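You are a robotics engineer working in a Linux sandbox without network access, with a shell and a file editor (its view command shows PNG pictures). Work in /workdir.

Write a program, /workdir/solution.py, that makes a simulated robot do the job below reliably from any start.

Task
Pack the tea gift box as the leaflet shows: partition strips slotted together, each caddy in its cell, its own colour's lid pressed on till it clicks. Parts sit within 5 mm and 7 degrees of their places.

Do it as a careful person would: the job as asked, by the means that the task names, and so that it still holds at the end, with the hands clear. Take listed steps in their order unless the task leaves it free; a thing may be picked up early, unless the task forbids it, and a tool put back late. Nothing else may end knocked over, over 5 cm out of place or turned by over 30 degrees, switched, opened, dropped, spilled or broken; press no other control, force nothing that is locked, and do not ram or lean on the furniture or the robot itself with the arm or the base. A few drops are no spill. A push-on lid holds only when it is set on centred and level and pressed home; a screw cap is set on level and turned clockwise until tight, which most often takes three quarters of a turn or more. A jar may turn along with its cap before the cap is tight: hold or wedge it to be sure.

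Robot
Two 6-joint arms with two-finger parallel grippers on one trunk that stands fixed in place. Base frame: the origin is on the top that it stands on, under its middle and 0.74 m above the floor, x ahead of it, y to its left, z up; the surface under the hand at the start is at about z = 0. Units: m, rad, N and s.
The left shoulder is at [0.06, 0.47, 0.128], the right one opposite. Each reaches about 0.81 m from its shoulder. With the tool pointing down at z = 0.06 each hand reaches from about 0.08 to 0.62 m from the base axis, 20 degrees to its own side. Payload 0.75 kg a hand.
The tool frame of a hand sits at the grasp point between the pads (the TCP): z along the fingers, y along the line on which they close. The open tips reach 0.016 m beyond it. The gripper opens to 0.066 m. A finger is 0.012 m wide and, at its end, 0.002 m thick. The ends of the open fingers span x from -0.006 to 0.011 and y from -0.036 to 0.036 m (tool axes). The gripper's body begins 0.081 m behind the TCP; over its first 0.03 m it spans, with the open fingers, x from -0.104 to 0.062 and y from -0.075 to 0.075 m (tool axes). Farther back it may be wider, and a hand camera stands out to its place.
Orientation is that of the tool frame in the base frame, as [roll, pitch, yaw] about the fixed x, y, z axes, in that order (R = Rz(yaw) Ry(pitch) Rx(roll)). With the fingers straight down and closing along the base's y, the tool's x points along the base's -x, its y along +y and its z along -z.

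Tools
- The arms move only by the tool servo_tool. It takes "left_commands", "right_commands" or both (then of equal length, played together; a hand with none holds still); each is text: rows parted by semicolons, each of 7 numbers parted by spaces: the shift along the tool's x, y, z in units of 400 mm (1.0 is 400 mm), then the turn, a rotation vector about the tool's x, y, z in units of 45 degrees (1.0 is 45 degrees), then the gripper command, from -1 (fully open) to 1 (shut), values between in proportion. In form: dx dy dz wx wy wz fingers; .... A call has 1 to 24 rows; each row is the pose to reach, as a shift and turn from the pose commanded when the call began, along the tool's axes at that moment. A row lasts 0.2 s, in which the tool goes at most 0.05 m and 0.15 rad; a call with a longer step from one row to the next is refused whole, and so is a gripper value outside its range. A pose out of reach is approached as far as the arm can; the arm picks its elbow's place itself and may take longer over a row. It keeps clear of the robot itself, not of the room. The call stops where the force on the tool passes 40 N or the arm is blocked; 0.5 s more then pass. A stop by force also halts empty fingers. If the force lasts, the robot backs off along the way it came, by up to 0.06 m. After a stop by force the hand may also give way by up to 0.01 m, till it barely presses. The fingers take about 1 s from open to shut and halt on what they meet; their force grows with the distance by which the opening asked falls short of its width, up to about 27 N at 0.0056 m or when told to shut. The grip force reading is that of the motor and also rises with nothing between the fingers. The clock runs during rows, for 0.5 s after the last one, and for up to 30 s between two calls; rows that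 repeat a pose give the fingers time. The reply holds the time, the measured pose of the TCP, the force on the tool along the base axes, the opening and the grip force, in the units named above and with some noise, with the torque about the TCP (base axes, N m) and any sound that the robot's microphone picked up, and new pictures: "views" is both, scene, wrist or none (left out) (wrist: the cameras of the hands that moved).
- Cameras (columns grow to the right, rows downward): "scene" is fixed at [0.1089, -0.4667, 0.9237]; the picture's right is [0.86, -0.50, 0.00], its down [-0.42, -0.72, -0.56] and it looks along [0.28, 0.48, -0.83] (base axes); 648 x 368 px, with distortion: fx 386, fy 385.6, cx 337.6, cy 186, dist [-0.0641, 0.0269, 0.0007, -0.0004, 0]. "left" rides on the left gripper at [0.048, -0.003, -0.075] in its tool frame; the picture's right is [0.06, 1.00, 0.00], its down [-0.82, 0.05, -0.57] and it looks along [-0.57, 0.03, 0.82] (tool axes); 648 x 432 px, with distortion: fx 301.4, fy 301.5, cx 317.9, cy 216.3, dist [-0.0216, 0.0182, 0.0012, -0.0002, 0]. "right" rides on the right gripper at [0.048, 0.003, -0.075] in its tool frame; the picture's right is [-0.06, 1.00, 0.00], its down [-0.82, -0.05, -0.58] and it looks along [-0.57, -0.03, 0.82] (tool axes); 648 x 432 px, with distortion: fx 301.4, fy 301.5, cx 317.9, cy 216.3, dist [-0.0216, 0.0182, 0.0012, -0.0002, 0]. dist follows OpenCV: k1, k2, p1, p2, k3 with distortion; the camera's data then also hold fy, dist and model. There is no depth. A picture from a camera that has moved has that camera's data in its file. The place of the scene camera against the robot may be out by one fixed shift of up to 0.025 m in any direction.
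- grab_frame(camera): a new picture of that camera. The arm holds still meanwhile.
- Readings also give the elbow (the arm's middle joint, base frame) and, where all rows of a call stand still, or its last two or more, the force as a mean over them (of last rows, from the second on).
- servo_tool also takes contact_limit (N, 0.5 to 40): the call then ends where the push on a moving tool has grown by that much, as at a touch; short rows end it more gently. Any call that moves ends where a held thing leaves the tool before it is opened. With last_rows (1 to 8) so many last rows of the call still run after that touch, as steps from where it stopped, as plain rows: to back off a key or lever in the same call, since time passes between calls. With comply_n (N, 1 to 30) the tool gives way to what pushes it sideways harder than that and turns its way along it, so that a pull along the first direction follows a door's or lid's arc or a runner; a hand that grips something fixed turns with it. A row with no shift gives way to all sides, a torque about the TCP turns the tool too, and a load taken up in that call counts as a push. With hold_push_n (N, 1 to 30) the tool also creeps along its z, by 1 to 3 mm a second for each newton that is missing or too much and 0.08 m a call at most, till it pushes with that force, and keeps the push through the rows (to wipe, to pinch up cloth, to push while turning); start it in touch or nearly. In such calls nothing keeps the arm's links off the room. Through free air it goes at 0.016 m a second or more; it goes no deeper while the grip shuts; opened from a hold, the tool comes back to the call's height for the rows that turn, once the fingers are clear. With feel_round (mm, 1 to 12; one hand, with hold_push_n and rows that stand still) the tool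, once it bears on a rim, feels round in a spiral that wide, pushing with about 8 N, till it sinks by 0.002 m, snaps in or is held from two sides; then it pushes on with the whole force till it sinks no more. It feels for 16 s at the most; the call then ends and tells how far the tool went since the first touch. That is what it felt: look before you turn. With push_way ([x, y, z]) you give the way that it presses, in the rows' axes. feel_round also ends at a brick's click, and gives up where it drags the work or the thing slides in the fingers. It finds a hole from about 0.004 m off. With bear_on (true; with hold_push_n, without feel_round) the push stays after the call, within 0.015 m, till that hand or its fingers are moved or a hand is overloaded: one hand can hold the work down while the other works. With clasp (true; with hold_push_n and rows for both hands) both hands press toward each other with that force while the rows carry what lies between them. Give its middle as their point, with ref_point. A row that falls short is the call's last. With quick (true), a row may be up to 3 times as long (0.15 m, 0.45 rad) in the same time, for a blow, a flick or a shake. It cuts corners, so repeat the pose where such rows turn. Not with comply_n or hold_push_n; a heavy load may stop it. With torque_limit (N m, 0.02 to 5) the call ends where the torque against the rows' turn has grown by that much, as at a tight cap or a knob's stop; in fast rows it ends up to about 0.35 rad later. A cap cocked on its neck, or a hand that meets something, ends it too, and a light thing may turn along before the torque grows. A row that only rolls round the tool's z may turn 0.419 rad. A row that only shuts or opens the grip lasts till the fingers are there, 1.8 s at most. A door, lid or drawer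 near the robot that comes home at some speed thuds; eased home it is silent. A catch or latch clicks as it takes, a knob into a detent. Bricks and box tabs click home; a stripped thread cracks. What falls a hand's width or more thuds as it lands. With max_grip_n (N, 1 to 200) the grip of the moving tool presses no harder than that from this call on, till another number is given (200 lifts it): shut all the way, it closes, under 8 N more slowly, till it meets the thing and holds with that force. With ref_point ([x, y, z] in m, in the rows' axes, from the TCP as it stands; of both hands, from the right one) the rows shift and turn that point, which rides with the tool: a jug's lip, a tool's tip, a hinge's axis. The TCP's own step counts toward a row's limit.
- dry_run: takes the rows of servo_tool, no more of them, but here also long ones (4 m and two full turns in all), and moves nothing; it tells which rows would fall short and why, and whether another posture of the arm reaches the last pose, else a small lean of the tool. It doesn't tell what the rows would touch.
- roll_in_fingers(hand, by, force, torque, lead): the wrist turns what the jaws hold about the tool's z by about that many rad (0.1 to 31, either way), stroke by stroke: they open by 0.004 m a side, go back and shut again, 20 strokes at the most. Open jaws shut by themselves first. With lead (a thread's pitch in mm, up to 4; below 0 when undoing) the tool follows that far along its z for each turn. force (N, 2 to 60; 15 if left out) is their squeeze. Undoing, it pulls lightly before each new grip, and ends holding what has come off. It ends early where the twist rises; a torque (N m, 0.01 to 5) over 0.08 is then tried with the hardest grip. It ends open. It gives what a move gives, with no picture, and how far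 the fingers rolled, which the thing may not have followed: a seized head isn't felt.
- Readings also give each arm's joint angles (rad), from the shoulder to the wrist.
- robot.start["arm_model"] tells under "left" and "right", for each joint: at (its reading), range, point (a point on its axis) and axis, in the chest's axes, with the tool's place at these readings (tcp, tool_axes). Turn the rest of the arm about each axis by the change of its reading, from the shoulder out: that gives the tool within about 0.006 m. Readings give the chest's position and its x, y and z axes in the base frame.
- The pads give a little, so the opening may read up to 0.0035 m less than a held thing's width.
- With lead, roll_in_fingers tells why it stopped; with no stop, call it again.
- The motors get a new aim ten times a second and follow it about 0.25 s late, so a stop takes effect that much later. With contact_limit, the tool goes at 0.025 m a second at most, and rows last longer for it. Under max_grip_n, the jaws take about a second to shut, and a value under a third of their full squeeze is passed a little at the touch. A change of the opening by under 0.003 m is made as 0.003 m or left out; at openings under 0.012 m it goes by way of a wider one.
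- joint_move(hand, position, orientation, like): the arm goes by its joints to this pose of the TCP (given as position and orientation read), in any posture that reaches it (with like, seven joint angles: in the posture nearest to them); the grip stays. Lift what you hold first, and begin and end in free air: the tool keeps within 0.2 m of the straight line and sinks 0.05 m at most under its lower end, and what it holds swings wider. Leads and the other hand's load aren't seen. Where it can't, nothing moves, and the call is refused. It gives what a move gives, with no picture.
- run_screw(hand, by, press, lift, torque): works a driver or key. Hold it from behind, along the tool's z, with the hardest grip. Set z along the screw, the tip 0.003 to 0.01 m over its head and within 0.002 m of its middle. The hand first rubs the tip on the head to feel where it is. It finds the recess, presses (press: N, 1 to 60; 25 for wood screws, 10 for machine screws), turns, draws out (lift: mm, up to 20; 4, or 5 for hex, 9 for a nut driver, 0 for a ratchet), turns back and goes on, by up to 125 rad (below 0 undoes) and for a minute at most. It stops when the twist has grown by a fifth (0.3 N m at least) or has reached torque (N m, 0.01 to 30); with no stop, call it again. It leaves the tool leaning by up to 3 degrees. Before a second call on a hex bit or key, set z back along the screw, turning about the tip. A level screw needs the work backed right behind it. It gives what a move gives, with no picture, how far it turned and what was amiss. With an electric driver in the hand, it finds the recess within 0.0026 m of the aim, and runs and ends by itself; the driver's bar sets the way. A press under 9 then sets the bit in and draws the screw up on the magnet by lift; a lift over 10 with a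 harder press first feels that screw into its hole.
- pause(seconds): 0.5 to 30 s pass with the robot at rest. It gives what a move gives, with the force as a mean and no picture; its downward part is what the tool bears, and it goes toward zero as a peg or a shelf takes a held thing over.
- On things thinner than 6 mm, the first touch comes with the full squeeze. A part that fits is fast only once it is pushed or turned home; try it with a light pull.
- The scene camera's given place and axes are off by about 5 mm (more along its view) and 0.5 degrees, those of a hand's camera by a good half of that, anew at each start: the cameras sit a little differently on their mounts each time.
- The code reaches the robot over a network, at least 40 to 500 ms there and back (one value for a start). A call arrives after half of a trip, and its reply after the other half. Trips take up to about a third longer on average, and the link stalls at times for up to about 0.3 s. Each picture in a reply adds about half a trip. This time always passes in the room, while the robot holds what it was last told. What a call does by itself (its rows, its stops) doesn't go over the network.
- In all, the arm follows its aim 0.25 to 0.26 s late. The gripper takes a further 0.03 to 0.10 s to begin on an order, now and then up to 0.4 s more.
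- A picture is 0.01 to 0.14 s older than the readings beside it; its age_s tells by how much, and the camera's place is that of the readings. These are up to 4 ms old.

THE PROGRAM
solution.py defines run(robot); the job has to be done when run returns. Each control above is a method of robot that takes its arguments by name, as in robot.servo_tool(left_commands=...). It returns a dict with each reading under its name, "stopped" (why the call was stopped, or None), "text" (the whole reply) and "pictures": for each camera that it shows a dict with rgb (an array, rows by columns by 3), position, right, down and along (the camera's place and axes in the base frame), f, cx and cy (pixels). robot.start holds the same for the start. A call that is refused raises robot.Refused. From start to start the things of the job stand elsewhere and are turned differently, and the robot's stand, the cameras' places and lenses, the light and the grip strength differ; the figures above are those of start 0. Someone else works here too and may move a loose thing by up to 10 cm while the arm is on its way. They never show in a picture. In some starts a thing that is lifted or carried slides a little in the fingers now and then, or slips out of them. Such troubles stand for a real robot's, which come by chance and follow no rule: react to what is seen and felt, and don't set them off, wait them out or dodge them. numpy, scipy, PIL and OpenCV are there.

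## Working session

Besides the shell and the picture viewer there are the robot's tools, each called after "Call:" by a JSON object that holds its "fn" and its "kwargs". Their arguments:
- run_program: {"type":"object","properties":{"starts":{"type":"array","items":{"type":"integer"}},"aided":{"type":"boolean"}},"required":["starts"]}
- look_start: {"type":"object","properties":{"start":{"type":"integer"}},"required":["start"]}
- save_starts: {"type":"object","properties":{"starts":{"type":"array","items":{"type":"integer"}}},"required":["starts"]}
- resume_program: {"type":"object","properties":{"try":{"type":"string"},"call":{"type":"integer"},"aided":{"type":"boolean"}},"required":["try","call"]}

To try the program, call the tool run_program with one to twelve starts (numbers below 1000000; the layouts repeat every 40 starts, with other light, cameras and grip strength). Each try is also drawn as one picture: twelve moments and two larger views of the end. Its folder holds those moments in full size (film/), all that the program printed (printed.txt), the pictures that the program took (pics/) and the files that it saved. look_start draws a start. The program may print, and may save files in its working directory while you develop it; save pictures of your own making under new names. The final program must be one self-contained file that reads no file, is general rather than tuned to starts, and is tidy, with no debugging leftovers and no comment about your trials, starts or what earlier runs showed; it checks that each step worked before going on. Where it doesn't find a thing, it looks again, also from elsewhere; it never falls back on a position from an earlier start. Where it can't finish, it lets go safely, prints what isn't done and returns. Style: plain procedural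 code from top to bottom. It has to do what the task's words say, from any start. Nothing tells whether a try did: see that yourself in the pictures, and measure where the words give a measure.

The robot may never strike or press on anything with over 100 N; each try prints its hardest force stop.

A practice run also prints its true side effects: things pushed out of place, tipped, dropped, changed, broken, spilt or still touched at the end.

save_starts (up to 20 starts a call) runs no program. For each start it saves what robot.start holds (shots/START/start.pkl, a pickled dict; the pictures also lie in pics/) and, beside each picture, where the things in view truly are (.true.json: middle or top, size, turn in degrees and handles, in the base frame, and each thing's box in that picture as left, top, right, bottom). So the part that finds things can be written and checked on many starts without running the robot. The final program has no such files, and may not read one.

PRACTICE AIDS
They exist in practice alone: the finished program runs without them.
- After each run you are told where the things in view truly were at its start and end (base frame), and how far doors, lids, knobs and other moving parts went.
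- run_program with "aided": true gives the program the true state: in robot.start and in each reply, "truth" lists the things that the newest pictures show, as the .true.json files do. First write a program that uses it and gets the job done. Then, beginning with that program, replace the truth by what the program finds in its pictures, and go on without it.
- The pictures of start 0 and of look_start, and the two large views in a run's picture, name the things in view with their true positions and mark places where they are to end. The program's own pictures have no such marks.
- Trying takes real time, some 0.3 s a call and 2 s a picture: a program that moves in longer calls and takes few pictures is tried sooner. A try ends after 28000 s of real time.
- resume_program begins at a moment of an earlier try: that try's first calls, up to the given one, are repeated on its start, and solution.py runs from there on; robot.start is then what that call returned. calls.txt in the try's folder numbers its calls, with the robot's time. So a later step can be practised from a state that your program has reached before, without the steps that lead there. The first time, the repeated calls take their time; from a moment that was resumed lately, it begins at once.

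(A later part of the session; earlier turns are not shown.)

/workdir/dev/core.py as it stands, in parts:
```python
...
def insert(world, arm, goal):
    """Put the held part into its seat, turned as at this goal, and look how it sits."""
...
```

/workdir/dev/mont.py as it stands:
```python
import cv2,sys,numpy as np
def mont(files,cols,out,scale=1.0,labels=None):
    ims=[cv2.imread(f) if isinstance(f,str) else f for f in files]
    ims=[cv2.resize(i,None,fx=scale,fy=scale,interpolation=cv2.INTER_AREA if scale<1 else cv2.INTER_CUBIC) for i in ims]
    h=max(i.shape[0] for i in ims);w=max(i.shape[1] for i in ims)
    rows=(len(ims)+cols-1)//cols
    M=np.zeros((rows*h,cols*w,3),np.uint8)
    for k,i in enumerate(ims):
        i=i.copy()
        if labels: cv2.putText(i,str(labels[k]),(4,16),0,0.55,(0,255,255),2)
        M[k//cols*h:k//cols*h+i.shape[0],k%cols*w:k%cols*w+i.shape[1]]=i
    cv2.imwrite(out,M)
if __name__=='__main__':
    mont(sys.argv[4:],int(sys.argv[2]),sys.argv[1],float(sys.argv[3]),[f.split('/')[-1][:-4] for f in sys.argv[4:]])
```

```bash
cd /workdir; cat dev/s/60_things.py
```

```text
# ---------------------------------------------------------------- finding the parts

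def is_strip(thing):
    return thing.kind.endswith("strip")


def arc(radius, height, angles, contrast):
    """Points of a circle about the z axis; the inside is toward the middle of the thing."""
    out = np.stack([np.cos(angles), np.sin(angles), 0 * angles], -1)
    points = radius * out + np.asarray(height)[..., None] * Z
    return edge_points(points, np.cross(Z, out), -unit(points), contrast)


def graze_angles(radius, eye):
    """The direction of the eye from the z axis, and how far round a cylinder it sees each way."""
    return (np.arctan2(eye[..., 1:2], eye[..., 0:1]),
            np.arccos(np.minimum(radius / np.maximum(norm(eye[..., :2], axis=-1, keepdims=True), MM), 1)))


def rim_outline(radius, height, rounding, eye, contrast, count, near=None):
    """The arc of a cylinder's rounded end that belongs to its silhouette, or else the near one."""
    toward, graze = graze_angles(radius, eye)
    spots, end = (np.arange(count) + 0.5) / count * 2 - 1, np.sign(height)
    near = (eye[..., 2:] - height) * end < 0 if near is None else near
    outline = arc(radius - rounding, height - end * rounding,
                  np.where(near, toward + graze * spots, toward + np.pi + (np.pi - graze) * spots), contrast)
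    out = unit(np.cross(outline[..., 3:6], outline[..., :3] - eye[..., None, :]))
    outline[..., :3] -= rounding * out * np.sign((out * outline[..., 6:9]).sum(-1, keepdims=True))
    return outline


def side_outline(radius, low, high, eye, contrast, count):
    """The two straight sides of a cylinder's silhouette."""
    toward, graze = graze_angles(radius, eye)
    heights = np.linspace(low, high, count + 2)[1:-1]
    sides = np.concatenate([arc(radius, heights, toward + way * graze + 0 * heights, contrast) for way in (-1, 1)], -2)
    sides[..., 3:6] = Z
    return sides


def round_outline(thing, eye, count):
    """The edges of a caddy or a lid for one or many eyes, and which of them each eye can see."""
    radius, _, half = HALF[thing.kind]
    paint = np.array(PAINT[thing.colour], float)
    tint = unit(paint - paint.mean()) if np.ptp(paint) > 30 else ANY
    beside, level = norm(eye[..., :2], axis=-1, keepdims=True) > radius * 1.15, eye[..., 2:]
    if thing.kind == "lid":
        pieces = [(rim_outline(radius, -half, MM, eye, tint, count), beside | (level < -half)),
                  (side_outline(radius, -half, half, eye, tint, count // 6), beside),
                  (rim_outline(radius, half, MM, eye, tint, count), beside | (level > half))]
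        # On its caddy, a lid's lower rim does not show.
        pieces = pieces[int(thing.pose is not None and in_box(thing.pose[:3, 3])):]
    else:
        shoulder, facing = half - NECK_HEIGHT, unit(eye - half * Z)[..., 2:]
        on_neck = tint if tint.any() else unit(paint - NECK_PAINT)
        circle = (np.arange(2 * count) + 0.5) * np.pi / count + 0 * eye[..., :1]
        neck_foot = rim_outline(NECK_RADIUS + MM, shoulder - 0.7 * MM, 0.0, eye, -on_neck, count, near=True)
        pieces = [(rim_outline(radius, -half, 2 * MM, eye, tint, count), beside | (facing < 0)),
                  (side_outline(radius, -half, shoulder, eye, tint, count // 2), beside),
                  (rim_outline(radius, shoulder, 0.0, eye, tint, count, near=True), beside & (level < shoulder + 0.02)),
                  (rim_outline(NECK_RADIUS, half, MM, eye, ANY, count), beside & (facing < 0.25) & (facing > -0.5)),
                  (neck_foot, beside & (facing > 0.5)),
                  (arc(SEAL_RADIUS, half, circle, on_neck), facing > 0.25)]
    return (np.concatenate([piece for piece, _ in pieces], axis=-2),
            np.concatenate([np.broadcast_to(shown, piece.shape[:-1]) for piece, shown in pieces], axis=-1))


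def outline_of(thing, eye):
    if is_strip(thing):
        return block_outline(-HALF[thing.kind], HALF[thing.kind], eye, WARMER, 0.002)
    outline, shown = round_outline(thing, eye, 24)
    return outline[shown]


def solid_of(thing):
    return thing.pose, HALF[thing.kind], not is_strip(thing)


def balance(arm, views):
    """The gains that give the mat its known colour in this hand's pictures."""
    colours = []
    for view in views:
        pixels, _ = project(view, grid_lines(view.camera[:3, 3])[:, :3] + [0.01, 0.01, 0])
        colours.append(lookup(view.image, pixels[lookup(view.free, pixels)]))
    colours = np.concatenate(colours)
    for _ in range(2):
        colours = colours[norm(colours - np.median(colours, axis=0), axis=1) < 40]
    arm.gains[:] = MAT_PAINT / np.median(colours, axis=0)


def likeness(rgb, colour):
    """How well balanced pixels match one of the paints, from 0 to 1."""
    light = rgb.mean(-1)
    chroma = rgb / (light[..., None] + 5)
    chroma -= chroma.mean(-1, keepdims=True)
    strength = norm(chroma, axis=-1)
    if colour in ("white", "black"):
        shade = (light - 100) / 50 if colour == "white" else (135 - light) / 65
        return np.clip(shade, 0, 1) * np.clip(2 - strength / 0.07, 0, 1)
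    paint = np.array(PAINT[colour]) / np.mean(PAINT[colour]) - 1
    angle = np.arccos(np.clip(chroma @ unit(paint) / (strength + 1e-6), -1, 1))
    return np.exp(-(angle / (15 * DEG)) ** 2) * np.clip(4 * strength / norm(paint) - 1.5, 0, 1)


def edge_maps(view):
    """For each of eight directions, where the picture has an edge across it within a few pixels."""
    if not hasattr(view, "edges"):
        soft = cv2.GaussianBlur(view.image, (0, 0), 0.9)
        dx, dy = (cv2.Sobel(soft, -1, *order, scale=0.5) for order in ((1, 0), (0, 1)))
        across = [norm(dx * np.cos(angle) + dy * np.sin(angle), axis=-1) for angle in np.arange(8) * np.pi / 8]
        view.edges = np.stack([cv2.dilate(np.uint8(np.clip((across[k] - 1.5 * across[k - 4] - 6) / 20, 0, 1) * 255),
                                          np.ones((5, 5))) for k in range(8)], -1)
    return view.edges


def edge_at(view, pixels, facing):
    """How much of an edge there is at these pixels, facing these ways (rad)."""
    edges = edge_maps(view)
    row, column = np.moveaxis(np.clip(pixels[..., ::-1] + 0.5, 0, np.subtract(edges.shape[:2], 1)).astype(int), -1, 0)
    return edges[row, column, np.round(facing * 8 / np.pi).astype(int) % 8] / 255


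def in_view(view, points):
    """The pixels and depths of points, and which of them are in the picture and near enough to judge."""
    pixels, depth = project(view, points)
    near = norm(points - view.camera[:3, 3], axis=-1) < 0.5
    return pixels, depth, lookup(view.free, pixels) & (depth > 0.02) & near


def paint_match(thing, poses, views, solids):
    """The mean likeness of the pixels on a thing at each of these poses, and how much of it is in sight."""
    radius, _, half = HALF[thing.kind]
    inside = np.array([[0.4, 0, 0.5], [-0.4, 0, 0.5], [0, 0.4, 0.5], [0, -0.4, 0.5]]) if thing.kind == "lid" \
        else np.array([[0, 0, -0.7], [0, 0, -0.2], [0, 0, 0.3], [0, 0, 0.95]])
    points = apply(poses, inside * [radius, radius, half])
    total, count = np.zeros(len(poses)), np.zeros(len(poses))
    for view in views:
        pixels, _, shown = in_view(view, points)
        shown[shown] = ~hidden(solids, view.camera[:3, 3], points[shown])
        match = np.zeros(shown.shape)
        match[shown] = likeness(lookup(view.image, pixels[shown]) * view.gains, thing.colour)
        total, count = total + match.sum(1), count + shown.sum(1)
    return total / (count + 0.5), count / len(inside)


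def edge_match(thing, poses, views):
    """The share of a round thing's outline that lies near fitting edges, at each of these poses."""
    total, count = np.zeros(len(poses)), np.zeros(len(poses))
    for view in views:
        near = in_view(view, poses[:, :3, 3])[2]
        turn, place = poses[near, :3, :3], poses[near, :3, 3]
        outline, shown = round_outline(thing, np.einsum("ni,nij->nj", view.camera[:3, 3] - place, turn), 6)
        pixels, _ = project(view, apply(poses[near], outline[..., :3]))
        along = project(view, apply(poses[near], outline[..., :3] + 1e-4 * outline[..., 3:6]))[0] - pixels
        shown = shown & lookup(view.free, pixels)
        total[near] += (edge_at(view, pixels, np.arctan2(along[..., 0], -along[..., 1])) * shown).sum(1)
        count[near] += shown.sum(1)
    return total / (count + 5)


def promise(kind, spots, colours, views):
    """For each colour, how much each spot looks like a thing of this kind: its paint between two edges."""
    radius, _, half = HALF[kind]
    middles = spots + (ground(spots) + min(radius, half))[:, None] * Z
    angles = np.arange(16) * np.pi / 8
    ring = np.stack([np.cos(angles), np.sin(angles), 0 * angles], -1)
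    width, paint, count = np.zeros(len(spots)), np.zeros((len(colours), len(spots))), np.full(len(spots), 0.5)
    for view in views:
        pixels, _, shown = in_view(view, middles)
        ray = unit(middles[shown] - view.camera[:3, 3])[:, None]
        across = ring @ view.camera[:3, :3].T
        rim = middles[shown, None] + radius * unit(across - ray * (across * ray).sum(-1, keepdims=True))
        edges = edge_at(view, project(view, rim)[0], angles)
        width[shown] += np.minimum(edges[:, :8], edges[:, 8:]).max(1)
        rgb = lookup(view.image, pixels[shown]) * view.gains
        paint[:, shown] += [likeness(rgb, colour) for colour in colours]
        count += shown
    return (0.15 + width / count) * paint / count


def off_mat(places):
    """The signed distance from the mat's border, and the way outward."""
    middle = (MAT_LOW + MAT_HIGH)[:2] / 2
    beyond = np.abs(places[..., :2] - middle) - (MAT_HIGH[:2] - middle)
    outward = np.sign(places[..., :2] - middle) * (beyond == beyond.max(-1, keepdims=True))
    return beyond.max(-1), outward


def in_box(places):
    return np.all(np.abs(places[..., :2]) < BOX[:2], axis=-1)


def ground(places):
    """The height of what a thing rests on at these places."""
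    return np.select([in_box(places), off_mat(places)[0] < 0], [FLOOR, MAT_TOP], 0.0)


def with_axis(places, heading, tilt):
    """Poses whose z axis tilts from the vertical toward a heading."""
    return frame(places, about(2, heading) @ about(1, tilt))


def resting_poses(kind, spots):
    """The ways in which a round thing may rest at these spots: level, astride the mat's border, or lying."""
    radius, _, half = HALF[kind]
    beyond, outward = off_mat(spots)
    border = np.abs(beyond - 0.01) < 0.018
    downhill = np.arctan2(outward[border, 1], outward[border, 0])
    poses = [frame(spots + (ground(spots) + half)[:, None] * Z),
             with_axis(spots[border] + (half + 0.0045) * Z, downhill, 14 * DEG)]
    if kind == "caddy":
        poses += [with_axis(spots + (ground(spots) + radius)[:, None] * Z, heading, 90 * DEG)
                  for heading in np.arange(24) * 15 * DEG]
    return np.concatenate(poses)


def find_cut_face(thing, pose, view):
    """Shift a strip sideways to where a view shows its mottled top edge; the score tells how well that stands out."""
    _, length, height = HALF[thing.kind]
    across, along = np.meshgrid(np.arange(-9, 9.1, 0.5) * MM, np.arange(-length, length, MM), indexing="ij")
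    pixels, _, shown = in_view(view, apply(pose, np.stack([across, along, 0 * across + height], -1)))
    light = np.log(sample(view.image, pixels).mean(-1)[:, shown.all(0)] + 10)
    changes = np.c_[np.abs(light[:, 4:] - light[:, :-4]), np.zeros((len(light), 9))]
    mottle = np.convolve(np.median(changes, axis=1), np.full(7, 1 / 7), "same")
    return Record(pose=pose @ frame(across[np.argmax(mottle), 0] * X), share=0.0, count=0,
                  score=0.85 - (np.percentile(mottle, 30) + 0.01) / (mottle.max() + 0.01))


def mottle_along(thing, poses, view):
    """The pattern along a strip's top edge at each of these poses; zero where one of them leaves the picture."""
    _, length, height = HALF[thing.kind]
    along = np.arange(-length - 0.008, length + 0.008, MM)
    pixels, depth = project(view, apply(poses, np.stack([0 * along, along, 0 * along + height], -1)))
    shown = np.all((pixels > 4) & (pixels < np.subtract(view.free.shape[::-1], 4)), axis=-1) & (depth > 0.02)
    light = np.log(sample(view.image, pixels).mean(-1) + 10)
    return np.clip(cv2.GaussianBlur(light, (9, 1), 1) - cv2.GaussianBlur(light, (33, 1), 4), -0.15, 0.15) * shown.all(0)


def find_droop(thing, grip, view):
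    """A held strip may sink and droop about the pads: its pose in the tool frame, by the pattern it had at rest."""
    dip, slide = np.reshape(np.meshgrid(np.arange(-3, 14, 0.25), np.arange(-1, 1.1, 0.5) * MM), (2, -1, 1))
    pivots = PAD + slide * grip[:3, 1] - 0.3 * MM * np.maximum(dip, 0) * grip[:3, 2]
    grips = frame(pivots, about(1, np.sign(PAD[0] - grip[0, 3]) * dip[:, 0] * DEG)) @ frame(-PAD) @ grip
    now = mottle_along(thing, grips, view) * (thing.mottle != 0)
    match = unit(now) @ unit(thing.mottle * (now[0] != 0))
    best = np.argmax(match)
    note("droop", dip[best, 0], slide[best, 0] / MM, match[best])
    return grips[best] if match[best] > 0.45 and dip[best, 0] > 2 else grip


def measure_strip(thing, pose, views, solids):
    """Find a standing strip near a pose; in its holder, views from the side also tell where its ends are."""
    if not in_box(pose[:3, 3]):
        prior = loosely([MM, 4 * MM, 0.2 * MM], [0.1 * DEG, 0.5 * DEG, 0.5 * DEG])
        pose = align(views, partial(outline_of, thing), pose, prior, (12, 9, 6, 4, 3, 2), solids).pose
    return Record(pose=pose, score=max(find_cut_face(thing, pose, view).score for view in views))


def near_to(pose, views):
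    return [view for view in views if norm(view.camera[:3, 3] - pose[:3, 3]) < 0.5]


def levelled(thing, pose):
    """The nearest pose in which a round thing stands or lies level; outside the box it rests on the ground."""
    radius, _, half = HALF[thing.kind]
    standing, axis, place = abs(pose[2, 2]) > 0.7, pose[:3, 2], pose[:3, 3]
    sink = 0.0 if in_box(place) else ground(place) + (half if standing else radius) - place[2]
    return nudged(pose, np.r_[sink * Z, np.cross(axis, unit(axis * (Z if standing else X + Y)))])


def refine(thing, pose, views, solids, reaches=(6, 4, 3, 2)):
    """Fit a resting caddy's or lid's pose to the views; the score tells how well outline and paint agree."""
    views, astride = near_to(pose, views), -0.002 < off_mat(pose[:3, 3])[0] < 0.038
    prior = loosely([0.01, 0.01, 0.003 if astride else 0.0005], [0.12 if astride else 0.01] * 2 + [0.2])
    fit = align(views, partial(outline_of, thing), pose if astride else levelled(thing, pose), prior, reaches, solids)
    paint = paint_match(thing, fit.pose[None], views, solids)[0][0]
    fit.score = fit.share * fit.count / (fit.count + 15) * min(1, 0.2 + 1.3 * paint)
    return fit


def neck_match(pose, views, solids):
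    """How sharply the views show the edges of a caddy's neck and seal where this pose has them, from 0 to 1."""
    half = HALF["caddy"][2]

    def neck(eye):
        seal = arc(SEAL_RADIUS, half, np.arange(20 * (unit(eye - half * Z)[2] > 0.25)) * np.pi / 10, ANY)
        return np.r_[side_outline(NECK_RADIUS, half - NECK_HEIGHT, half, eye, ANY, 5),
                     rim_outline(NECK_RADIUS, half, MM, eye, ANY, 20), seal]

    body = pose @ frame(-NECK_HEIGHT / 2 * Z), HALF["caddy"] - NECK_HEIGHT / 2 * Z - MM, True
    sharpness = [np.zeros(10)]
    for view in near_to(pose, views):
        outline = seen_from(pose, neck, view.camera[:3, 3])
        *_, miss, strength = find_edges(view, outline[~hidden(solids + [body], view.camera[:3, 3], outline[:, :3])], 2)
        sharpness.append(np.minimum(strength / 25, 1) * (np.abs(miss) < 1.2))
    return np.concatenate(sharpness).mean()


def refine_either_way(thing, pose, views, solids, reaches=(6, 4, 3, 2)):
    """As refine, but a caddy may have its neck at the other end; one that shows no neck scores less."""
    def reversed_fit(start, shift):
        return refine(thing, start @ frame(-shift * Z, about(0, np.pi)), views, solids, reaches)

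    fit = refine(thing, pose, views, solids, reaches)
    if thing.kind == "lid":
        return fit
    fit = max(fit, reversed_fit(pose, 0.0), key=lambda fit: fit.score + 0.04 * fit.pose[2, 2])
    # The painted body of a lying caddy looks the same either way round, with its shadow for a neck.
    fits = [fit] + ([reversed_fit(fit.pose, NECK_HEIGHT)] if abs(pose[2, 2]) < 0.5 else [])
    necks = [neck_match(other.pose, views, solids) * (other.score >= 0.7 * fit.score) for other in fits]
    fit = fits[np.argmax(necks)]
    fit.score *= np.interp(max(necks), [0, 0.4, 1], [0.4, 1, 1.4])
    return fit


def candidates(thing, spots, views, solids):
    """The few best fits of a round thing at these spots."""
    poses = resting_poses(thing.kind, spots)
    scores = edge_match(thing, poses, views) * (0.3 + paint_match(thing, poses, views, [])[0])
    fits, enough = [], 0.6 * scores.max(initial=0)
    while len(fits) < 4 and scores.max(initial=0) > enough:
        best = poses[np.argmax(scores)]
        fits.append(refine_either_way(thing, best, views, solids))
        alike = (norm(poses[:, :3, 3] - best[:3, 3], axis=1) < 0.025) & (np.abs(poses[:, :3, 2] @ best[:3, 2]) > 0.7)
        scores[alike] = 0
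    return fits


def locate(things, views, solids):
    """Search the table for these caddies and lids. The best fits take their places first; the rest get None."""
    x, y = np.meshgrid(np.arange(-0.40, 0.27, 0.004), np.arange(-0.52, 0.52, 0.004))
    spots = np.stack([x, y, 0 * x], -1).reshape(-1, 3)
    spots = spots[distance_to(solids, spots + 0.02 * Z) > 0.015]
    fits = []
    for kind in sorted({thing.kind for thing in things}):
        group = [thing for thing in things if thing.kind == kind]
        for thing, scores in zip(group, promise(kind, spots, [thing.colour for thing in group], views)):
            best = np.argsort(-scores)[:600 if thing.colour in ("white", "black") else 120]
            fits += [(fit, thing) for fit in candidates(thing, spots[best[scores[best] > 0.02]], views, solids)]
            thing.pose = None
    taken = []
    for fit, thing in sorted(fits, key=lambda pair: -pair[0].score):
        if thing.pose is None and fit.score > 0.4 and distance_to(taken, np.r_[fit.pose[:2, 3], 0.012]) > 0.012:
            thing.pose, thing.score = fit.pose, fit.score
            taken.append(solid_of(thing))


def read_leaflet(views):
    """The colours in the leaflet's view from above (back row first, left to right), and the leaflet as a solid."""
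    face = frame(LEAFLET_FOOT * X, about(1, np.arctan(LEAFLET_SLOPE)))
    up, left = np.meshgrid(np.arange(0.0, 0.12, 0.002), np.arange(-0.36, 0.16, 0.002), indexing="ij")
    points = apply(face, np.stack([0 * up, left, up], -1))
    paint, count = np.zeros(up.shape + (len(PAINT),)), np.full(up.shape + (1,), 0.1)
    for view in views:
        pixels, _, shown = in_view(view, points)
        paint[shown] += np.transpose([likeness(lookup(view.image, pixels[shown]) * view.gains, name) for name in PAINT])
        count[shown] += 1
    paint = cv2.GaussianBlur(paint / count, (0, 0), 3)
    cells = np.round(np.array(list(product((1, 0), (3, 2, 1, 0)))) * PLAN_PITCH / 0.002).astype(int)
    discs = np.stack([np.roll(paint, -cell, (0, 1)) for cell in cells], 2)[:-cells[0, 0], :-cells[0, 1]]
    at = np.unravel_index(np.argmax(discs.max(2).sum(-1)), discs.shape[:2])
    cell, colour = linear_sum_assignment(-discs[at])
    middle = left[at] + 1.5 * PLAN_PITCH - PLAN_OFFSET
    half = np.array([0.12, LEAFLET_SIZE[0] / 2, LEAFLET_SIZE[1] / 2])
    return ([list(PAINT)[k] for k in colour], discs[at][cell, colour].min(),
            (face @ frame([half[0], middle, half[2]]), half, False))
```

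```bash
cd /workdir; awk '$2>560 && $2<720' runs/033_start3032/calls.txt | tr '\n' ';' ; echo; ls runs/033_start3032/pics/*.png | awk -F/ '{print $NF}' | tr '\n' ' '
```

```text
308 561.1 s servo_tool;309 563.6 s servo_tool;310 567.5 s servo_tool;311 568.6 s servo_tool;312 570.0 s servo_tool;313 571.1 s servo_tool;314 572.2 s servo_tool;315 573.5 s servo_tool;316 575.0 s servo_tool;317 577.3 s servo_tool;318 579.0 s servo_tool;319 580.6 s servo_tool;320 583.5 s servo_tool;321 586.9 s servo_tool;322 588.8 s servo_tool;323 590.2 s servo_tool;324 591.3 s servo_tool;325 592.8 s servo_tool;326 593.9 s servo_tool;327 596.0 s servo_tool;328 598.5 s servo_tool;329 602.4 s servo_tool;330 603.5 s servo_tool;331 604.9 s servo_tool;332 606.1 s servo_tool;333 607.6 s servo_tool;334 608.9 s servo_tool;335 611.3 s servo_tool;336 613.0 s servo_tool;337 614.5 s servo_tool;338 616.4 s servo_tool;339 617.7 s servo_tool;340 618.9 s servo_tool;341 620.0 s servo_tool;342 621.2 s servo_tool;343 622.4 s servo_tool;344 623.5 s servo_tool;345 624.6 s servo_tool;346 625.7 s servo_tool;347 626.8 s servo_tool;348 628.0 s servo_tool;349 629.6 s servo_tool;350 631.1 s servo_tool;351 632.7 s servo_tool;352 634.5 s servo_tool;353 637.1 s servo_tool;354 638.8 s servo_tool;355 640.1 s servo_tool;356 641.2 s servo_tool;357 642.4 s servo_tool;358 643.9 s servo_tool;359 645.2 s servo_tool;360 647.0 s servo_tool;361 649.5 s servo_tool;362 652.5 s servo_tool;363 653.6 s servo_tool;364 655.0 s servo_tool;365 656.1 s servo_tool;366 657.2 s servo_tool;367 658.7 s servo_tool;368 660.0 s servo_tool;369 662.4 s servo_tool;370 664.2 s servo_tool;371 665.7 s servo_tool;372 667.5 s servo_tool;373 669.0 s servo_tool;374 670.2 s servo_tool;375 671.3 s servo_tool;376 672.6 s servo_tool;377 673.7 s servo_tool;378 674.9 s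 servo_tool;379 676.0 s servo_tool;380 677.1 s servo_tool;381 678.2 s servo_tool;382 679.7 s servo_tool;383 681.2 s servo_tool;384 682.7 s servo_tool;385 685.9 s servo_tool;386 688.6 s servo_tool;387 690.3 s servo_tool;388 691.6 s servo_tool;389 692.7 s servo_tool;390 693.8 s servo_tool;391 695.0 s servo_tool;392 696.1 s servo_tool;393 697.2 s servo_tool;394 698.3 s servo_tool;395 699.6 s servo_tool;396 700.9 s servo_tool;397 702.3 s servo_tool;398 703.8 s servo_tool;399 707.0 s servo_tool;400 707.9 s joint_move;401 709.9 s servo_tool;402 713.9 s servo_tool;403 716.5 s servo_tool;404 719.7 s servo_tool;
000_left.png 000_right.png 000_scene.png 006_left.png 007_left.png 008_left.png 010_left.png 011_left.png 013_left.png 014_left.png 016_left.png 017_left.png 018_left.png 020_left.png 022_left.png 023_left.png 026_right.png 028_right.png 029_right.png 030_right.png 032_right.png 033_right.png 035_right.png 037_right.png 038_right.png 039_right.png 041_right.png 043_right.png 044_right.png 047_right.png 049_right.png 058_right.png 070_right.png 071_right.png 073_right.png 086_right.png 100_right.png 103_left.png 104_left.png 116_left.png 126_left.png 128_right.png 129_right.png 146_right.png 156_right.png 158_left.png 160_left.png 176_left.png 193_left.png 196_right.png 197_right.png 208_right.png 220_right.png 222_left.png 223_left.png 233_left.png 248_left.png 249_left.png 250_left.png 266_left.png 277_right.png 278_right.png 293_right.png 302_right.png 303_right.png 304_right.png 306_right.png 314_right.png 322_right.png 342_right.png 343_right.png 344_right.png 346_right.png 354_right.png 362_right.png 363_right.png 365_right.png 366_right.png 374_right.png 381_right.png 396_right.png 397_right.png 398_right.png 399_right.png 409_right.png 417_right.png 431_right.png 433_left.png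 434_left.png 448_left.png 449_left.png 450_left.png 451_left.png 453_left.png 454_left.png 455_left.png 456_left.png 457_left.png 458_left.png 459_left.png 460_left.png 462_left.png 464_right.png 465_right.png 466_right.png 467_right.png 468_right.png 469_right.png 470_right.png 472_right.png 473_right.png 474_right.png 475_right.png 476_right.png 477_right.png 480_left.png 481_left.png 482_left.png 483_left.png 484_left.png 485_left.png 486_left.png 487_left.png 488_left.png 489_left.png 490_left.png 492_left.png 493_left.png 495_right.png 496_right.png 497_right.png 498_right.png 499_right.png 500_right.png 501_right.png 502_right.png 504_right.png 505_right.png 506_right.png 507_right.png 508_right.png 510_left.png 511_left.png 512_left.png 513_left.png 515_left.png 516_left.png 517_left.png 518_left.png 519_left.png 520_left.png 521_left.png 522_left.png 523_left.png 525_right.png 527_right.png 528_right.png 529_right.png 530_right.png 531_right.png 532_right.png 533_right.png 534_right.png 535_right.png 536_right.png 537_right.png 538_right.png 541_left.png 542_left.png 543_left.png 544_left.png 545_left.png 546_left.png 547_left.png 548_left.png 549_left.png 550_left.png 551_left.png 553_left.png 554_left.png 556_right.png 557_right.png 558_right.png 559_right.png 560_right.png 561_right.png 562_right.png 563_right.png 564_right.png 565_right.png 567_right.png 568_right.png 569_right.png 571_left.png 572_left.png 573_left.png 574_left.png 575_left.png 576_left.png 577_left.png 578_left.png 579_left.png 580_left.png 581_left.png 583_left.png 584_left.png 586_right.png 587_right.png 588_right.png 589_right.png 590_right.png 591_right.png 592_right.png 593_right.png 594_right.png 595_right.png 596_right.png 598_right.png 599_right.png 601_left.png 602_left.png 613_left.png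 622_left.png 623_left.png 624_left.png 635_left.png 642_right.png 643_right.png 655_right.png 667_right.png 669_left.png 670_left.png 684_left.png 695_left.png 696_left.png 705_left.png 716_right.png 717_right.png 730_right.png 741_right.png 742_right.png 743_right.png 744_right.png 752_right.png 761_right.png 775_right.png 776_right.png 777_right.png 778_right.png 787_right.png 796_right.png 797_right.png 798_right.png 799_right.png 802_right.png 803_right.png 804_right.png 805_right.png 806_right.png 807_right.png 808_right.png 818_right.png 825_right.png 841_right.png 
```

```bash
cd /workdir; P=runs/033_start3032/pics; python dev/mont.py tmp/m3032.png 3 0.66 $P/433_left.png $P/434_left.png $P/448_left.png $P/449_left.png $P/450_left.png $P/451_left.png $P/453_left.png $P/454_left.png $P/455_left.png $P/456_left.png $P/457_left.png $P/458_left.png; awk '$1>=405 && $1<=440' runs/033_start3032/calls.txt | tr '\n' ';'
```

```text
405 723.6 s servo_tool;406 729.4 s servo_tool;407 732.7 s servo_tool;408 737.0 s servo_tool;409 743.3 s servo_tool;410 749.2 s servo_tool;411 755.1 s servo_tool;412 759.6 s servo_tool;413 762.8 s servo_tool;414 770.4 s servo_tool;415 773.3 s servo_tool;416 776.4 s servo_tool;417 781.0 s servo_tool;418 783.7 s servo_tool;419 793.0 s servo_tool;420 795.9 s servo_tool;421 802.0 s servo_tool;422 808.2 s servo_tool;423 817.9 s servo_tool;424 822.6 s servo_tool;425 825.9 s servo_tool;426 830.0 s servo_tool;427 833.3 s servo_tool;428 845.0 s servo_tool;429 847.3 s servo_tool;430 851.3 s servo_tool;431 853.9 s servo_tool;432 857.2 s servo_tool;433 861.1 s servo_tool;434 866.9 s servo_tool;435 870.3 s servo_tool;436 874.7 s servo_tool;437 881.4 s servo_tool;438 887.2 s servo_tool;439 893.0 s servo_tool;440 897.6 s servo_tool;
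```

View /workdir/tmp/m3032.png

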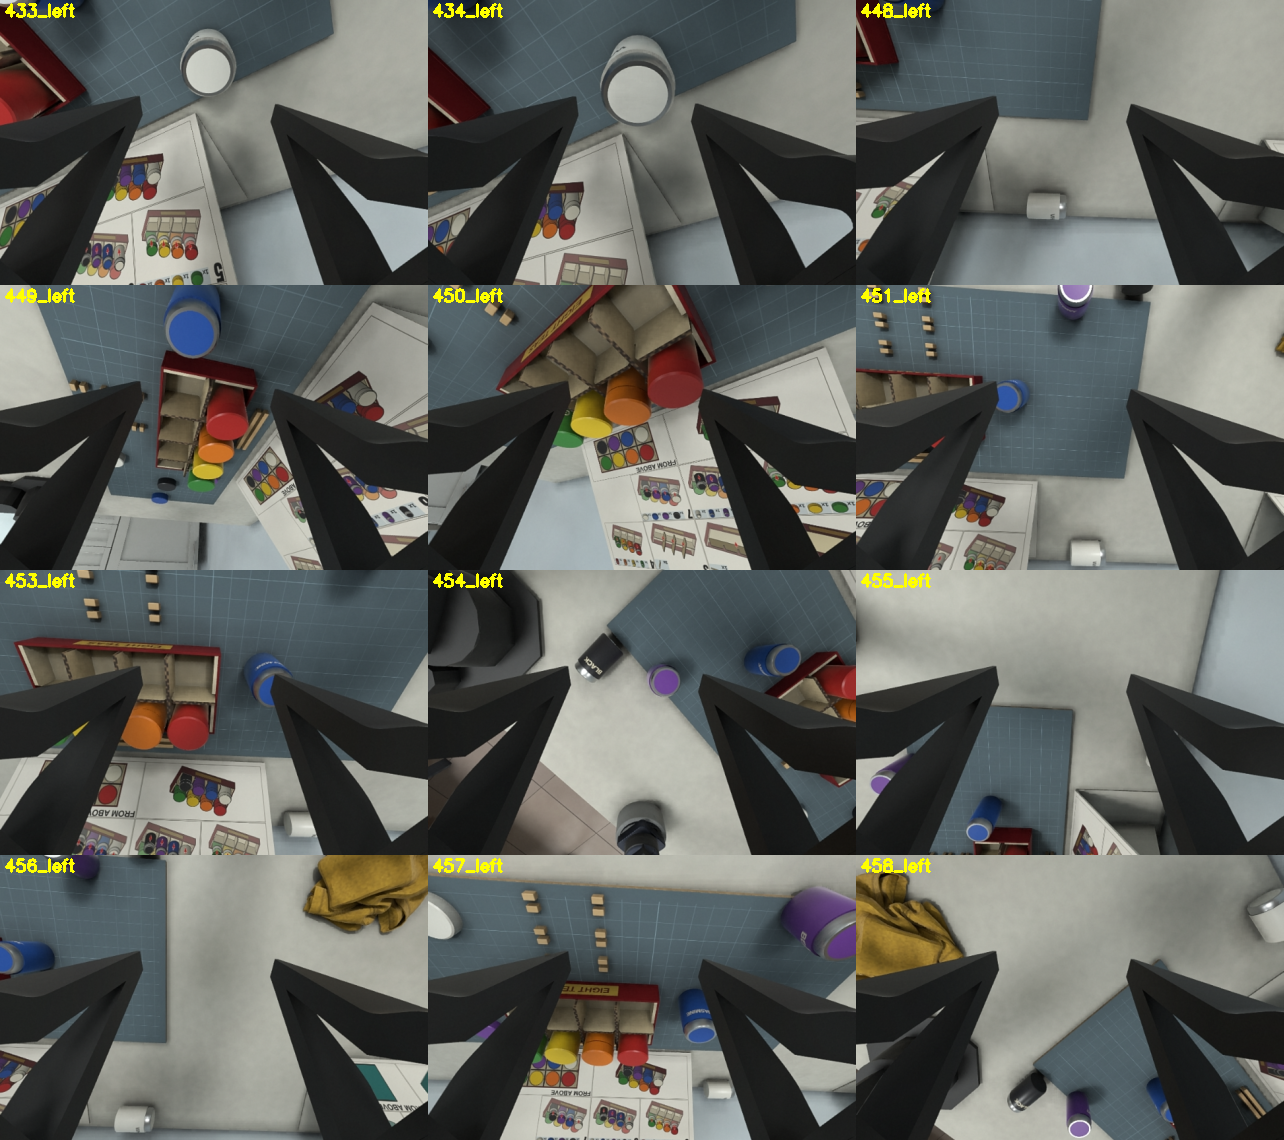

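```bash
cd /workdir; for f in $(grep -l "slipped out" runs/*/printed.txt); do d=$(dirname $f); echo "$(basename $d): $(grep -a 'slipped out' $f | grep -v TROUBLE | cut -d: -f1 | tr '\n' ',') => $(tail -1 $f | cut -c1-90)"; done; echo; ls runs | cut -c1-3 | uniq -c | tr '\n' ' '; ls shots | tr '\n' ' '
```

```text
015_start0: yellow caddy, => <run_path>.Hopeless: too many tries
020_start0: green caddy, => <run_path>.Hopeless: too many tries
022_start14: orange caddy, => yellow caddy: no hand can take it there
022_start6: blue caddy, => black caddy: something has been moved
022_start9: purple caddy, => purple caddy: it slipped out of the fingers
024_start12: white caddy,purple caddy, => white lid: something has been moved
024_start4: white caddy,white caddy, => white caddy: it slipped out of the fingers
025_start4: white caddy, => white caddy: it slipped out of the fingers
026_start17: red caddy,green caddy, => green caddy: the green caddy was not found
026_start20: yellow caddy,black caddy, => purple lid: it does not sit right
026_start25: yellow caddy,black caddy, => white lid: it is not where it was
027_start27: black caddy, => black caddy: it slipped out of the fingers
027_start33: orange caddy, => orange caddy: it slipped out of the fingers
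028_start17: blue caddy, => blue caddy: it slipped out of the fingers
029_start2004: white caddy, => The box is packed.
031_start2003: purple caddy, => purple caddy: it slipped out of the fingers
031_start2013: red caddy,red caddy, => red caddy: it slipped out of the fingers
031_start2015: blue caddy, => blue caddy: it slipped out of the fingers
032_start3017: purple caddy, => The box is packed.
032_start3022: yellow caddy, => The box is packed.
033_start3030: yellow caddy,green caddy, => The box is packed.
033_start3032: white caddy, => Not done: white caddy, white lid

      1 002       1 004       1 005       1 006       1 007       1 008       3 009       2 010       2 011       8 012       1 013       1 014       1 015       1 016       3 017       1 018       1 019       6 020       1 021       8 022       1 023      12 024       3 025      12 026      12 027      12 028      12 029       1 030       6 031      12 032      12 033 0 1 10 11 12 13 14 15 16 17 18 19 2 20 21 22 23 24 25 26 27 28 29 3 30 31 32 33 34 35 36 37 38 39 4 5 6 7 8 9 
```

```bash
cd /workdir; python - <<'E'
import sys; sys.path.insert(0,'dev')
from mont import mont
import glob
ds=sorted(glob.glob('runs/032_*')+glob.glob('runs/033_*'))
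mont([sorted(glob.glob(d+'/film/*'))[0] for d in ds],4,'tmp/rooms.png',0.5,[d[-4:] for d in ds])
E
```

```text
(no output)
```

View /workdir/tmp/rooms.png

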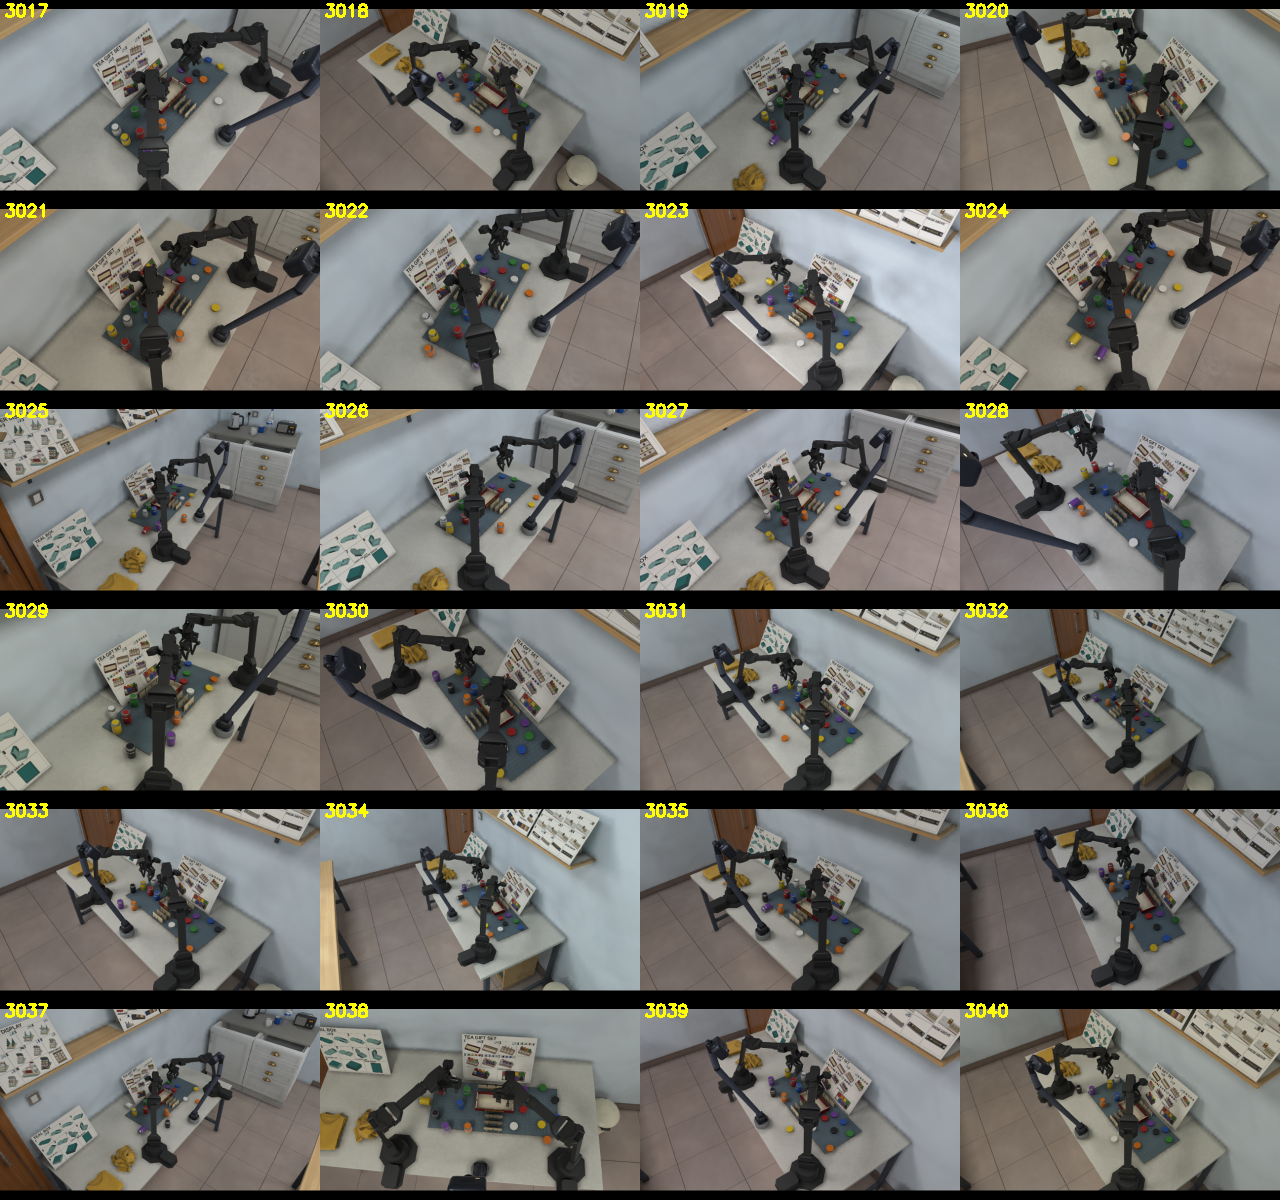

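```bash
cd /workdir; for f in $(grep -l "slipped out" runs/02[2-8]*/printed.txt runs/031*/printed.txt); do echo "== $(basename $(dirname $f))"; python - $f <<'E'
import sys,re,glob,os
d=os.path.dirname(sys.argv[1])
logs=[f for f in glob.glob(d+'/*.txt') if os.path.basename(f) not in('calls.txt',)]
L=max((open(f,errors='ignore').read().split('\n') for f in logs),key=len)
for i,l in enumerate(L):
    if 'TROUBLE' in l and 'slipped' in l:
        before=[x for x in L[:i] if ' plan ' in x or x.startswith('plan')][-1:]
        after=[x for x in L[i:] if ' plan ' in x or x.startswith('plan')][:1]
        print('   from',before[0][:150] if before else None); print('   then',after[0][:110] if after else None)
E
done 2>&1 | head -90; cat dev/s/20_geom.py | sed -n 55,126p
```

```text
== 022_start14
   from [162] plan caddy orange left True (-119,202,75 h-60 l10 r0) (28,25,80 h-60 l10 r0)
   then [176] plan caddy orange left True (-122,201,76 h0 l10 r-0) (28,25,80 h-60 l10 r0)
== 022_start6
   from [412] plan caddy blue right True (-22,153,76 h60 l28 r-0) (-27,26,81 h45 l28 r-0)
   then [434] plan caddy blue left False (-61,201,40 h-52 l-0 r-0) (-48,202,40 h45 l-0 r0)
== 022_start9
   from [453] plan caddy purple left False (-100,378,35 h90 l-40 r-0) (-105,99,72 h15 l50 r0)
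   then [471] plan caddy purple left False (-90,378,40 h-88 l40 r-0) (-155,92,66 h-120 l-50 r0)
== 024_start12
   from [456] plan caddy white left (53,198,75 h-30 l-0 r0) (-24,80,80 h-30 l-0 r0)
   then [471] plan caddy white left (39,191,44 h-96 l30 r0) (32,282,45 h45 l30 r0)
   from [564] plan caddy purple left (-158,337,76 h-30 l10 r0) (-26,-29,80 h-45 l10 r0)
   then [580] plan caddy purple left (-191,149,35 h-131 l-39 r0) (-147,103,62 h-135 l50 r0)
== 024_start4
   from [486] plan caddy white left (53,198,75 h-30 l-0 r0) (-25,79,80 h-30 l-0 r0)
   then [510] plan caddy white left (-104,74,40 h-73 l38 r19) (-105,92,66 h-120 l-50 r0)
   from [533] plan caddy white left (-97,90,75 h-0 l-0 r-0) (-25,82,80 h30 l0 r0)
   then [548] plan caddy white left (-106,80,75 h-135 l0 r0) (-25,82,80 h30 l0 r0)
== 025_start4
   from [186] plan caddy white left (-87,363,36 h45 l-40 r0) (-104,98,62 h30 l50 r0)
   then [204] plan caddy white left (-89,376,40 h-132 l40 r-0) (-100,359,66 h90 l-50 r0)
== 026_start17
   from [130] plan caddy red left (-54,281,75 h-15 l0 r0) (30,80,80 h-15 l0 r0)
   then [154] plan caddy red left (-26,290,39 h82 l-20 r0) (-107,98,59 h15 l70 r0)
   from [275] plan caddy green right (-150,100,76 h60 l20 r-0) (26,-81,81 h135 l20 r-0)
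   then None
== 026_start20
   from [171] plan caddy yellow left (24,355,77 h-30 l20 r0) (29,-29,81 h-60 l20 r0)
   then [185] plan caddy yellow left (73,465,28 h113 l-40 r0) (51,255,62 h-105 l50 r0)
   from [490] plan caddy black right (-100,100,76 h75 l20 r0) (-26,-82,81 h45 l20 r-0)
   then [517] plan caddy black left (-175,117,35 h169 l-40 r0) (-148,104,62 h-120 l50 r0)
== 026_start25
   from [201] plan caddy yellow right (-99,102,76 h60 l10 r-0) (29,-26,80 h60 l10 r0)
   then [217] plan caddy yellow right (-174,114,37 h169 l-30 r0) (-244,98,53 h165 l60 r0)
   from [539] plan caddy black left (-153,256,75 h-60 l-0 r-0) (-98,97,75 h-60 l-0 r0)
   then [555] plan caddy black left (-157,262,75 h-0 l-0 r0) (-98,97,75 h-60 l-0 r0)
== 027_start27
   from [438] plan caddy black right (-100,100,76 h75 l20 r0) (-26,-82,81 h45 l20 r0)
   then [458] plan caddy black left (-146,94,40 h7 l-0 r-0) (-102,198,40 h-135 l-0 r0)
== 027_start33
   from [169] plan caddy orange left (-221,207,68 h-60 l20 r-0) (29,28,81 h-60 l20 r0)
   then [181] plan caddy orange left (-226,205,68 h-120 l20 r-0) (29,28,81 h-60 l20 r0)
== 028_start17
   from [417] plan caddy blue left (-25,169,75 h-30 l0 r0) (-24,25,80 h-45 l0 r0)
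   then [433] plan caddy blue left (-108,227,44 h-141 l21 r-0) (-67,183,45 h45 l20 r0)
== 031_start2003
   from [447] plan caddy purple left (-208,361,72 h-0 l13 r-0) (-98,97,75 h-60 l-0 r0)
   then [462] plan caddy purple left (-265,295,30 h-129 l-20 r-0) (-107,98,59 h15 l70 r0)
== 031_start2013
   from [130] plan caddy red left (88,353,75 h-15 l10 r0) (31,80,80 h-45 l10 r0)
   then [145] plan caddy red left (90,463,28 h82 l-40 r0) (1,305,62 h-105 l50 r0)
   from [145] plan caddy red left (90,463,28 h82 l-40 r0) (1,305,62 h-105 l50 r0)
   then [162] plan caddy red left (147,378,35 h6 l-13 r0) (2,302,40 h45 l-0 r0)
== 031_start2015
   from [460] plan caddy blue right (-100,100,76 h75 l20 r0) (-26,26,81 h45 l20 r-0)
   then [478] plan caddy blue right (-175,99,37 h-179 l-30 r0) (-106,100,61 h0 l60 r0)


def pointing(place, heading, lean=0.0, roll=0.0):
    """A tool pose with the fingers down, leaning so that they point along the heading."""
    return frame(place, about(2, heading) @ about(1, -lean) @ about(0, roll) @ np.diag([-1.0, 1, -1]))


def forward(q):
    """The tool pose, seen from the shoulder, at these joint angles."""
    upper = about(2, q[..., 0]) @ about(1, q[..., 1])
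    fore = upper @ about(1, q[..., 2])
    tool = fore @ about(2, q[..., 3]) @ about(1, q[..., 4]) @ about(2, q[..., 5])
    return frame(upper @ UPPER_ARM + FOREARM * fore[..., 2] + HAND * tool[..., 2], tool)


def inverse(pose, least_bend=0.0):
    """The joint angles, elbow up, for a tool pose seen from the shoulder."""
    x, y, z = np.moveaxis(pose[..., :3, 3] - HAND * pose[..., :3, 2], -1, 0)
    upper, crank = norm(UPPER_ARM), np.arctan2(UPPER_ARM[0], UPPER_ARM[2])
    stretch = (x * x + y * y + z * z - upper ** 2 - FOREARM ** 2) / (2 * upper * FOREARM)
    bend = np.arccos(np.clip(stretch, -1, np.cos(least_bend)))
    waist = np.arctan2(y, x)
    lift = np.arctan2(np.hypot(x, y), z) - crank - np.arctan2(FOREARM * np.sin(bend), upper + FOREARM * np.cos(bend))
    rest = about(1, -lift - bend - crank) @ about(2, -waist) @ pose[..., :3, :3]
    return np.stack([waist, lift, bend + crank, np.arctan2(rest[..., 1, 2], rest[..., 0, 2]),
                     np.arccos(np.clip(rest[..., 2, 2], -1, 1)), np.arctan2(rest[..., 2, 1], -rest[..., 2, 0])], -1)


def joint_errors(errors, q):
    """By how much the joints really differ from the readings q: their zeros, and their sag under gravity."""
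    q = q + 0 * errors[..., :6]
    slope, roll, bend = q[..., 1] + q[..., 2], q[..., 3], q[..., 4]
    upper, fore = np.sin(q[..., 1] + 0.2), np.sin(slope)
    hand = np.cos(slope) * np.cos(roll) * np.sin(bend) + np.sin(slope) * np.cos(bend)
    give = np.moveaxis(errors[..., 6:13], -1, 0) * 0.3
    sag = np.stack([0 * fore, give[0] * upper + give[1] * fore + give[2] * hand, give[3] * fore + give[4] * hand,
                    -give[5] * np.sin(slope) * np.sin(roll) * np.sin(bend),
                    give[6] * (np.cos(slope) * np.sin(bend) + np.sin(slope) * np.cos(roll) * np.cos(bend)),
                    0 * fore], -1)
    return errors[..., :6] + sag


def hand_error(errors):
    """The real tool's pose in the frame that the joints give it."""
    return frame(errors[..., 16:19], about(0, errors[..., 19]) @ about(1, errors[..., 20]) @ about(2, errors[..., 21]))


def true_pose(errors, q):
    """Where the tool really is, in the table frame, when the motors read q."""
    return shifted(forward(q + joint_errors(errors, q)), errors[..., 13:16]) @ hand_error(errors)


def joints_for(arm, pose):
    """The motor readings at which the tool really has this pose, or comes nearest to it with the elbow still bent."""
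    q = wanted = inverse(shifted(pose @ inv(hand_error(arm.errors)), -arm.errors[13:16]), least_bend=0.15)
    for _ in range(4):
        q = wanted - joint_errors(arm.errors, q)
    return q


def body_room(q):
    """How far the hand is from where the robot would stop it for coming too near its own arm."""
    return (norm(apply(forward(q), GUARDED) - ARM_FOOT, axis=-1) - GUARD).min(-1)


def in_reach(arm, poses):
    """Which of these tool poses the arm can take."""
    q = joints_for(arm, poses)
    exact = norm(true_pose(arm.errors, q)[..., :3, 3] - poses[..., :3, 3], axis=-1) < MM
    return exact & (body_room(q) > 0) & np.all((q > JOINT_LOW) & (q < JOINT_HIGH), axis=-1)
```

```bash
cd /workdir; cat dev/build.py; cat dev/x_dev.py | head -120; cat dev/rec.py | head -60
```

```text
import glob,sys,re
def src(): return ''.join(open(f).read() for f in sorted(glob.glob('/workdir/dev/s/*.py')))
def stripped(): return ''.join(l for l in src().splitlines(True) if not re.match(r'\s*note\(',l))
if __name__=='__main__':
    s=src(); open('/workdir/dev/core.py','w').write(s)
    if len(sys.argv)>1:
        if sys.argv[1]=='final': s=stripped()
        else:
            for f in sys.argv[1:]: s+='\n\n'+open(f'/workdir/dev/{f}.py').read()
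        open('/workdir/solution.py','w').write(s.rstrip()+'\n')
import sys, pickle, json, os, time as _t
sys.path.insert(0,'/workdir/dev'); import rec
np.set_printoptions(linewidth=200,suppress=True,precision=1)
LOG=[None,None]
def note(*a):
    if LOG[0] is None: LOG[0]=open('log.txt','w')
    print(f"[{LOG[1].n if LOG[1] else 0}]",*[f"{x:.3g}" if isinstance(x,float) else x for x in a],file=LOG[0],flush=True)
def describe(p):
    h,pi,r=Rotation.from_matrix(p[:3,:3]@np.diag([-1.,1,-1])).as_euler('ZYX',degrees=True)
    return f"({p[0,3]*1e3:.0f},{p[1,3]*1e3:.0f},{p[2,3]*1e3:.0f} h{h:.0f} l{-pi:.0f} r{r:.0f})"
def save_world(world,k,n):
    arms=world.arms; keep=[(a.robot,a.reply) for a in arms]
    for a in arms: a.robot=None; a.reply={x:y for x,y in a.reply.items() if x!='pictures'}
    pickle.dump((world,n),open(f'w{k:02d}.pkl','wb'))
    for a,(r,p) in zip(arms,keep): a.robot=r; a.reply=p
def run(robot):
    try: run_(robot)
    except Exception as e:
        import traceback; note('CRASH',repr(e)); traceback.print_exc(file=LOG[0]); LOG[0].flush()
def run_(robot):
    cfg=json.load(open('/workdir/dev/cfg.json'))
    robot=rec.Rec(robot); LOG[1]=robot
    if robot.start['time']>0:
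        world,robot.n=pickle.load(open(cfg['resume'],'rb'))
        for a in world.arms: a.robot=robot
        first=int(cfg['resume'][-6:-4])
    else:
        world=make_world(robot); survey(world); first=0
        if cfg.get('flip'):
            keep=[t for t in world.things[4:12] if abs(t.pose[2,2])<.5][:1]
            for t in keep: t.pose=t.pose@frame(-NECK_HEIGHT*Z,about(0,np.pi))
            cfg['skip']=[k for k,t in enumerate(steps_of(world)) if k>3 and t is not keep[0]]
    for k,thing in enumerate(steps_of(world)):
        if k<first or k in cfg.get('skip',[]): continue
        save_world(world,k,robot.n)
        if k>=cfg.get('last',99): break
        note('STEP',k,thing.kind,thing.colour,'t',max(a.reply['time'] for a in world.arms),'cpu',_t.process_time())
        bring(world,thing)
        if not thing.done: note('CRASH','not done'); withdraw(world); return
    save_world(world,20,robot.n); note('DONE','t',max(a.reply['time'] for a in world.arms),'cpu',_t.process_time())
    withdraw(world)
import pickle,traceback
class Rec:
    def __init__(s,robot):
        s.r=robot; s.Refused=robot.Refused; s.start=robot.start; s.f=open('rec.pkl','wb'); s.n=0; s.dump('start',{},robot.start)
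    def dump(s,name,kw,r):
        r=dict(r)
        if r.get('pictures'): r['pictures']={k:{a:b for a,b in v.items() if a!='rgb'} for k,v in r['pictures'].items()}
        pickle.dump((name,kw,r),s.f); s.f.flush()
    def __getattr__(s,name):
        def f(**kw):
            r=getattr(s.r,name)(**kw); s.n+=1; s.dump(name,kw,r); return r
        return f
def load(run):
    import glob,cv2,json,numpy as np
    d=glob.glob(f'/workdir/runs/{run}*')[0] if '/' not in run else run
    f=open(d+'/rec.pkl','rb'); L=[]
    while True:
        try: L.append(pickle.load(f))
        except Exception: break
    files={c:sorted(glob.glob(d+f'/pics/*_{c}.png')) for c in ('left','right','scene')}
    for k,(n,kw,r) in enumerate(L):
        for c,p in (r.get('pictures') or {}).items():
            if files[c]: p['file']=files[c].pop(0)
    return L
def withrgb(r):
    import cv2
    r=dict(r)
    if r.get('pictures'): r['pictures']={c:{**p,'rgb':cv2.imread(p['file'])[:,:,::-1].copy()} for c,p in r['pictures'].items() if 'file' in p}
    return r
```

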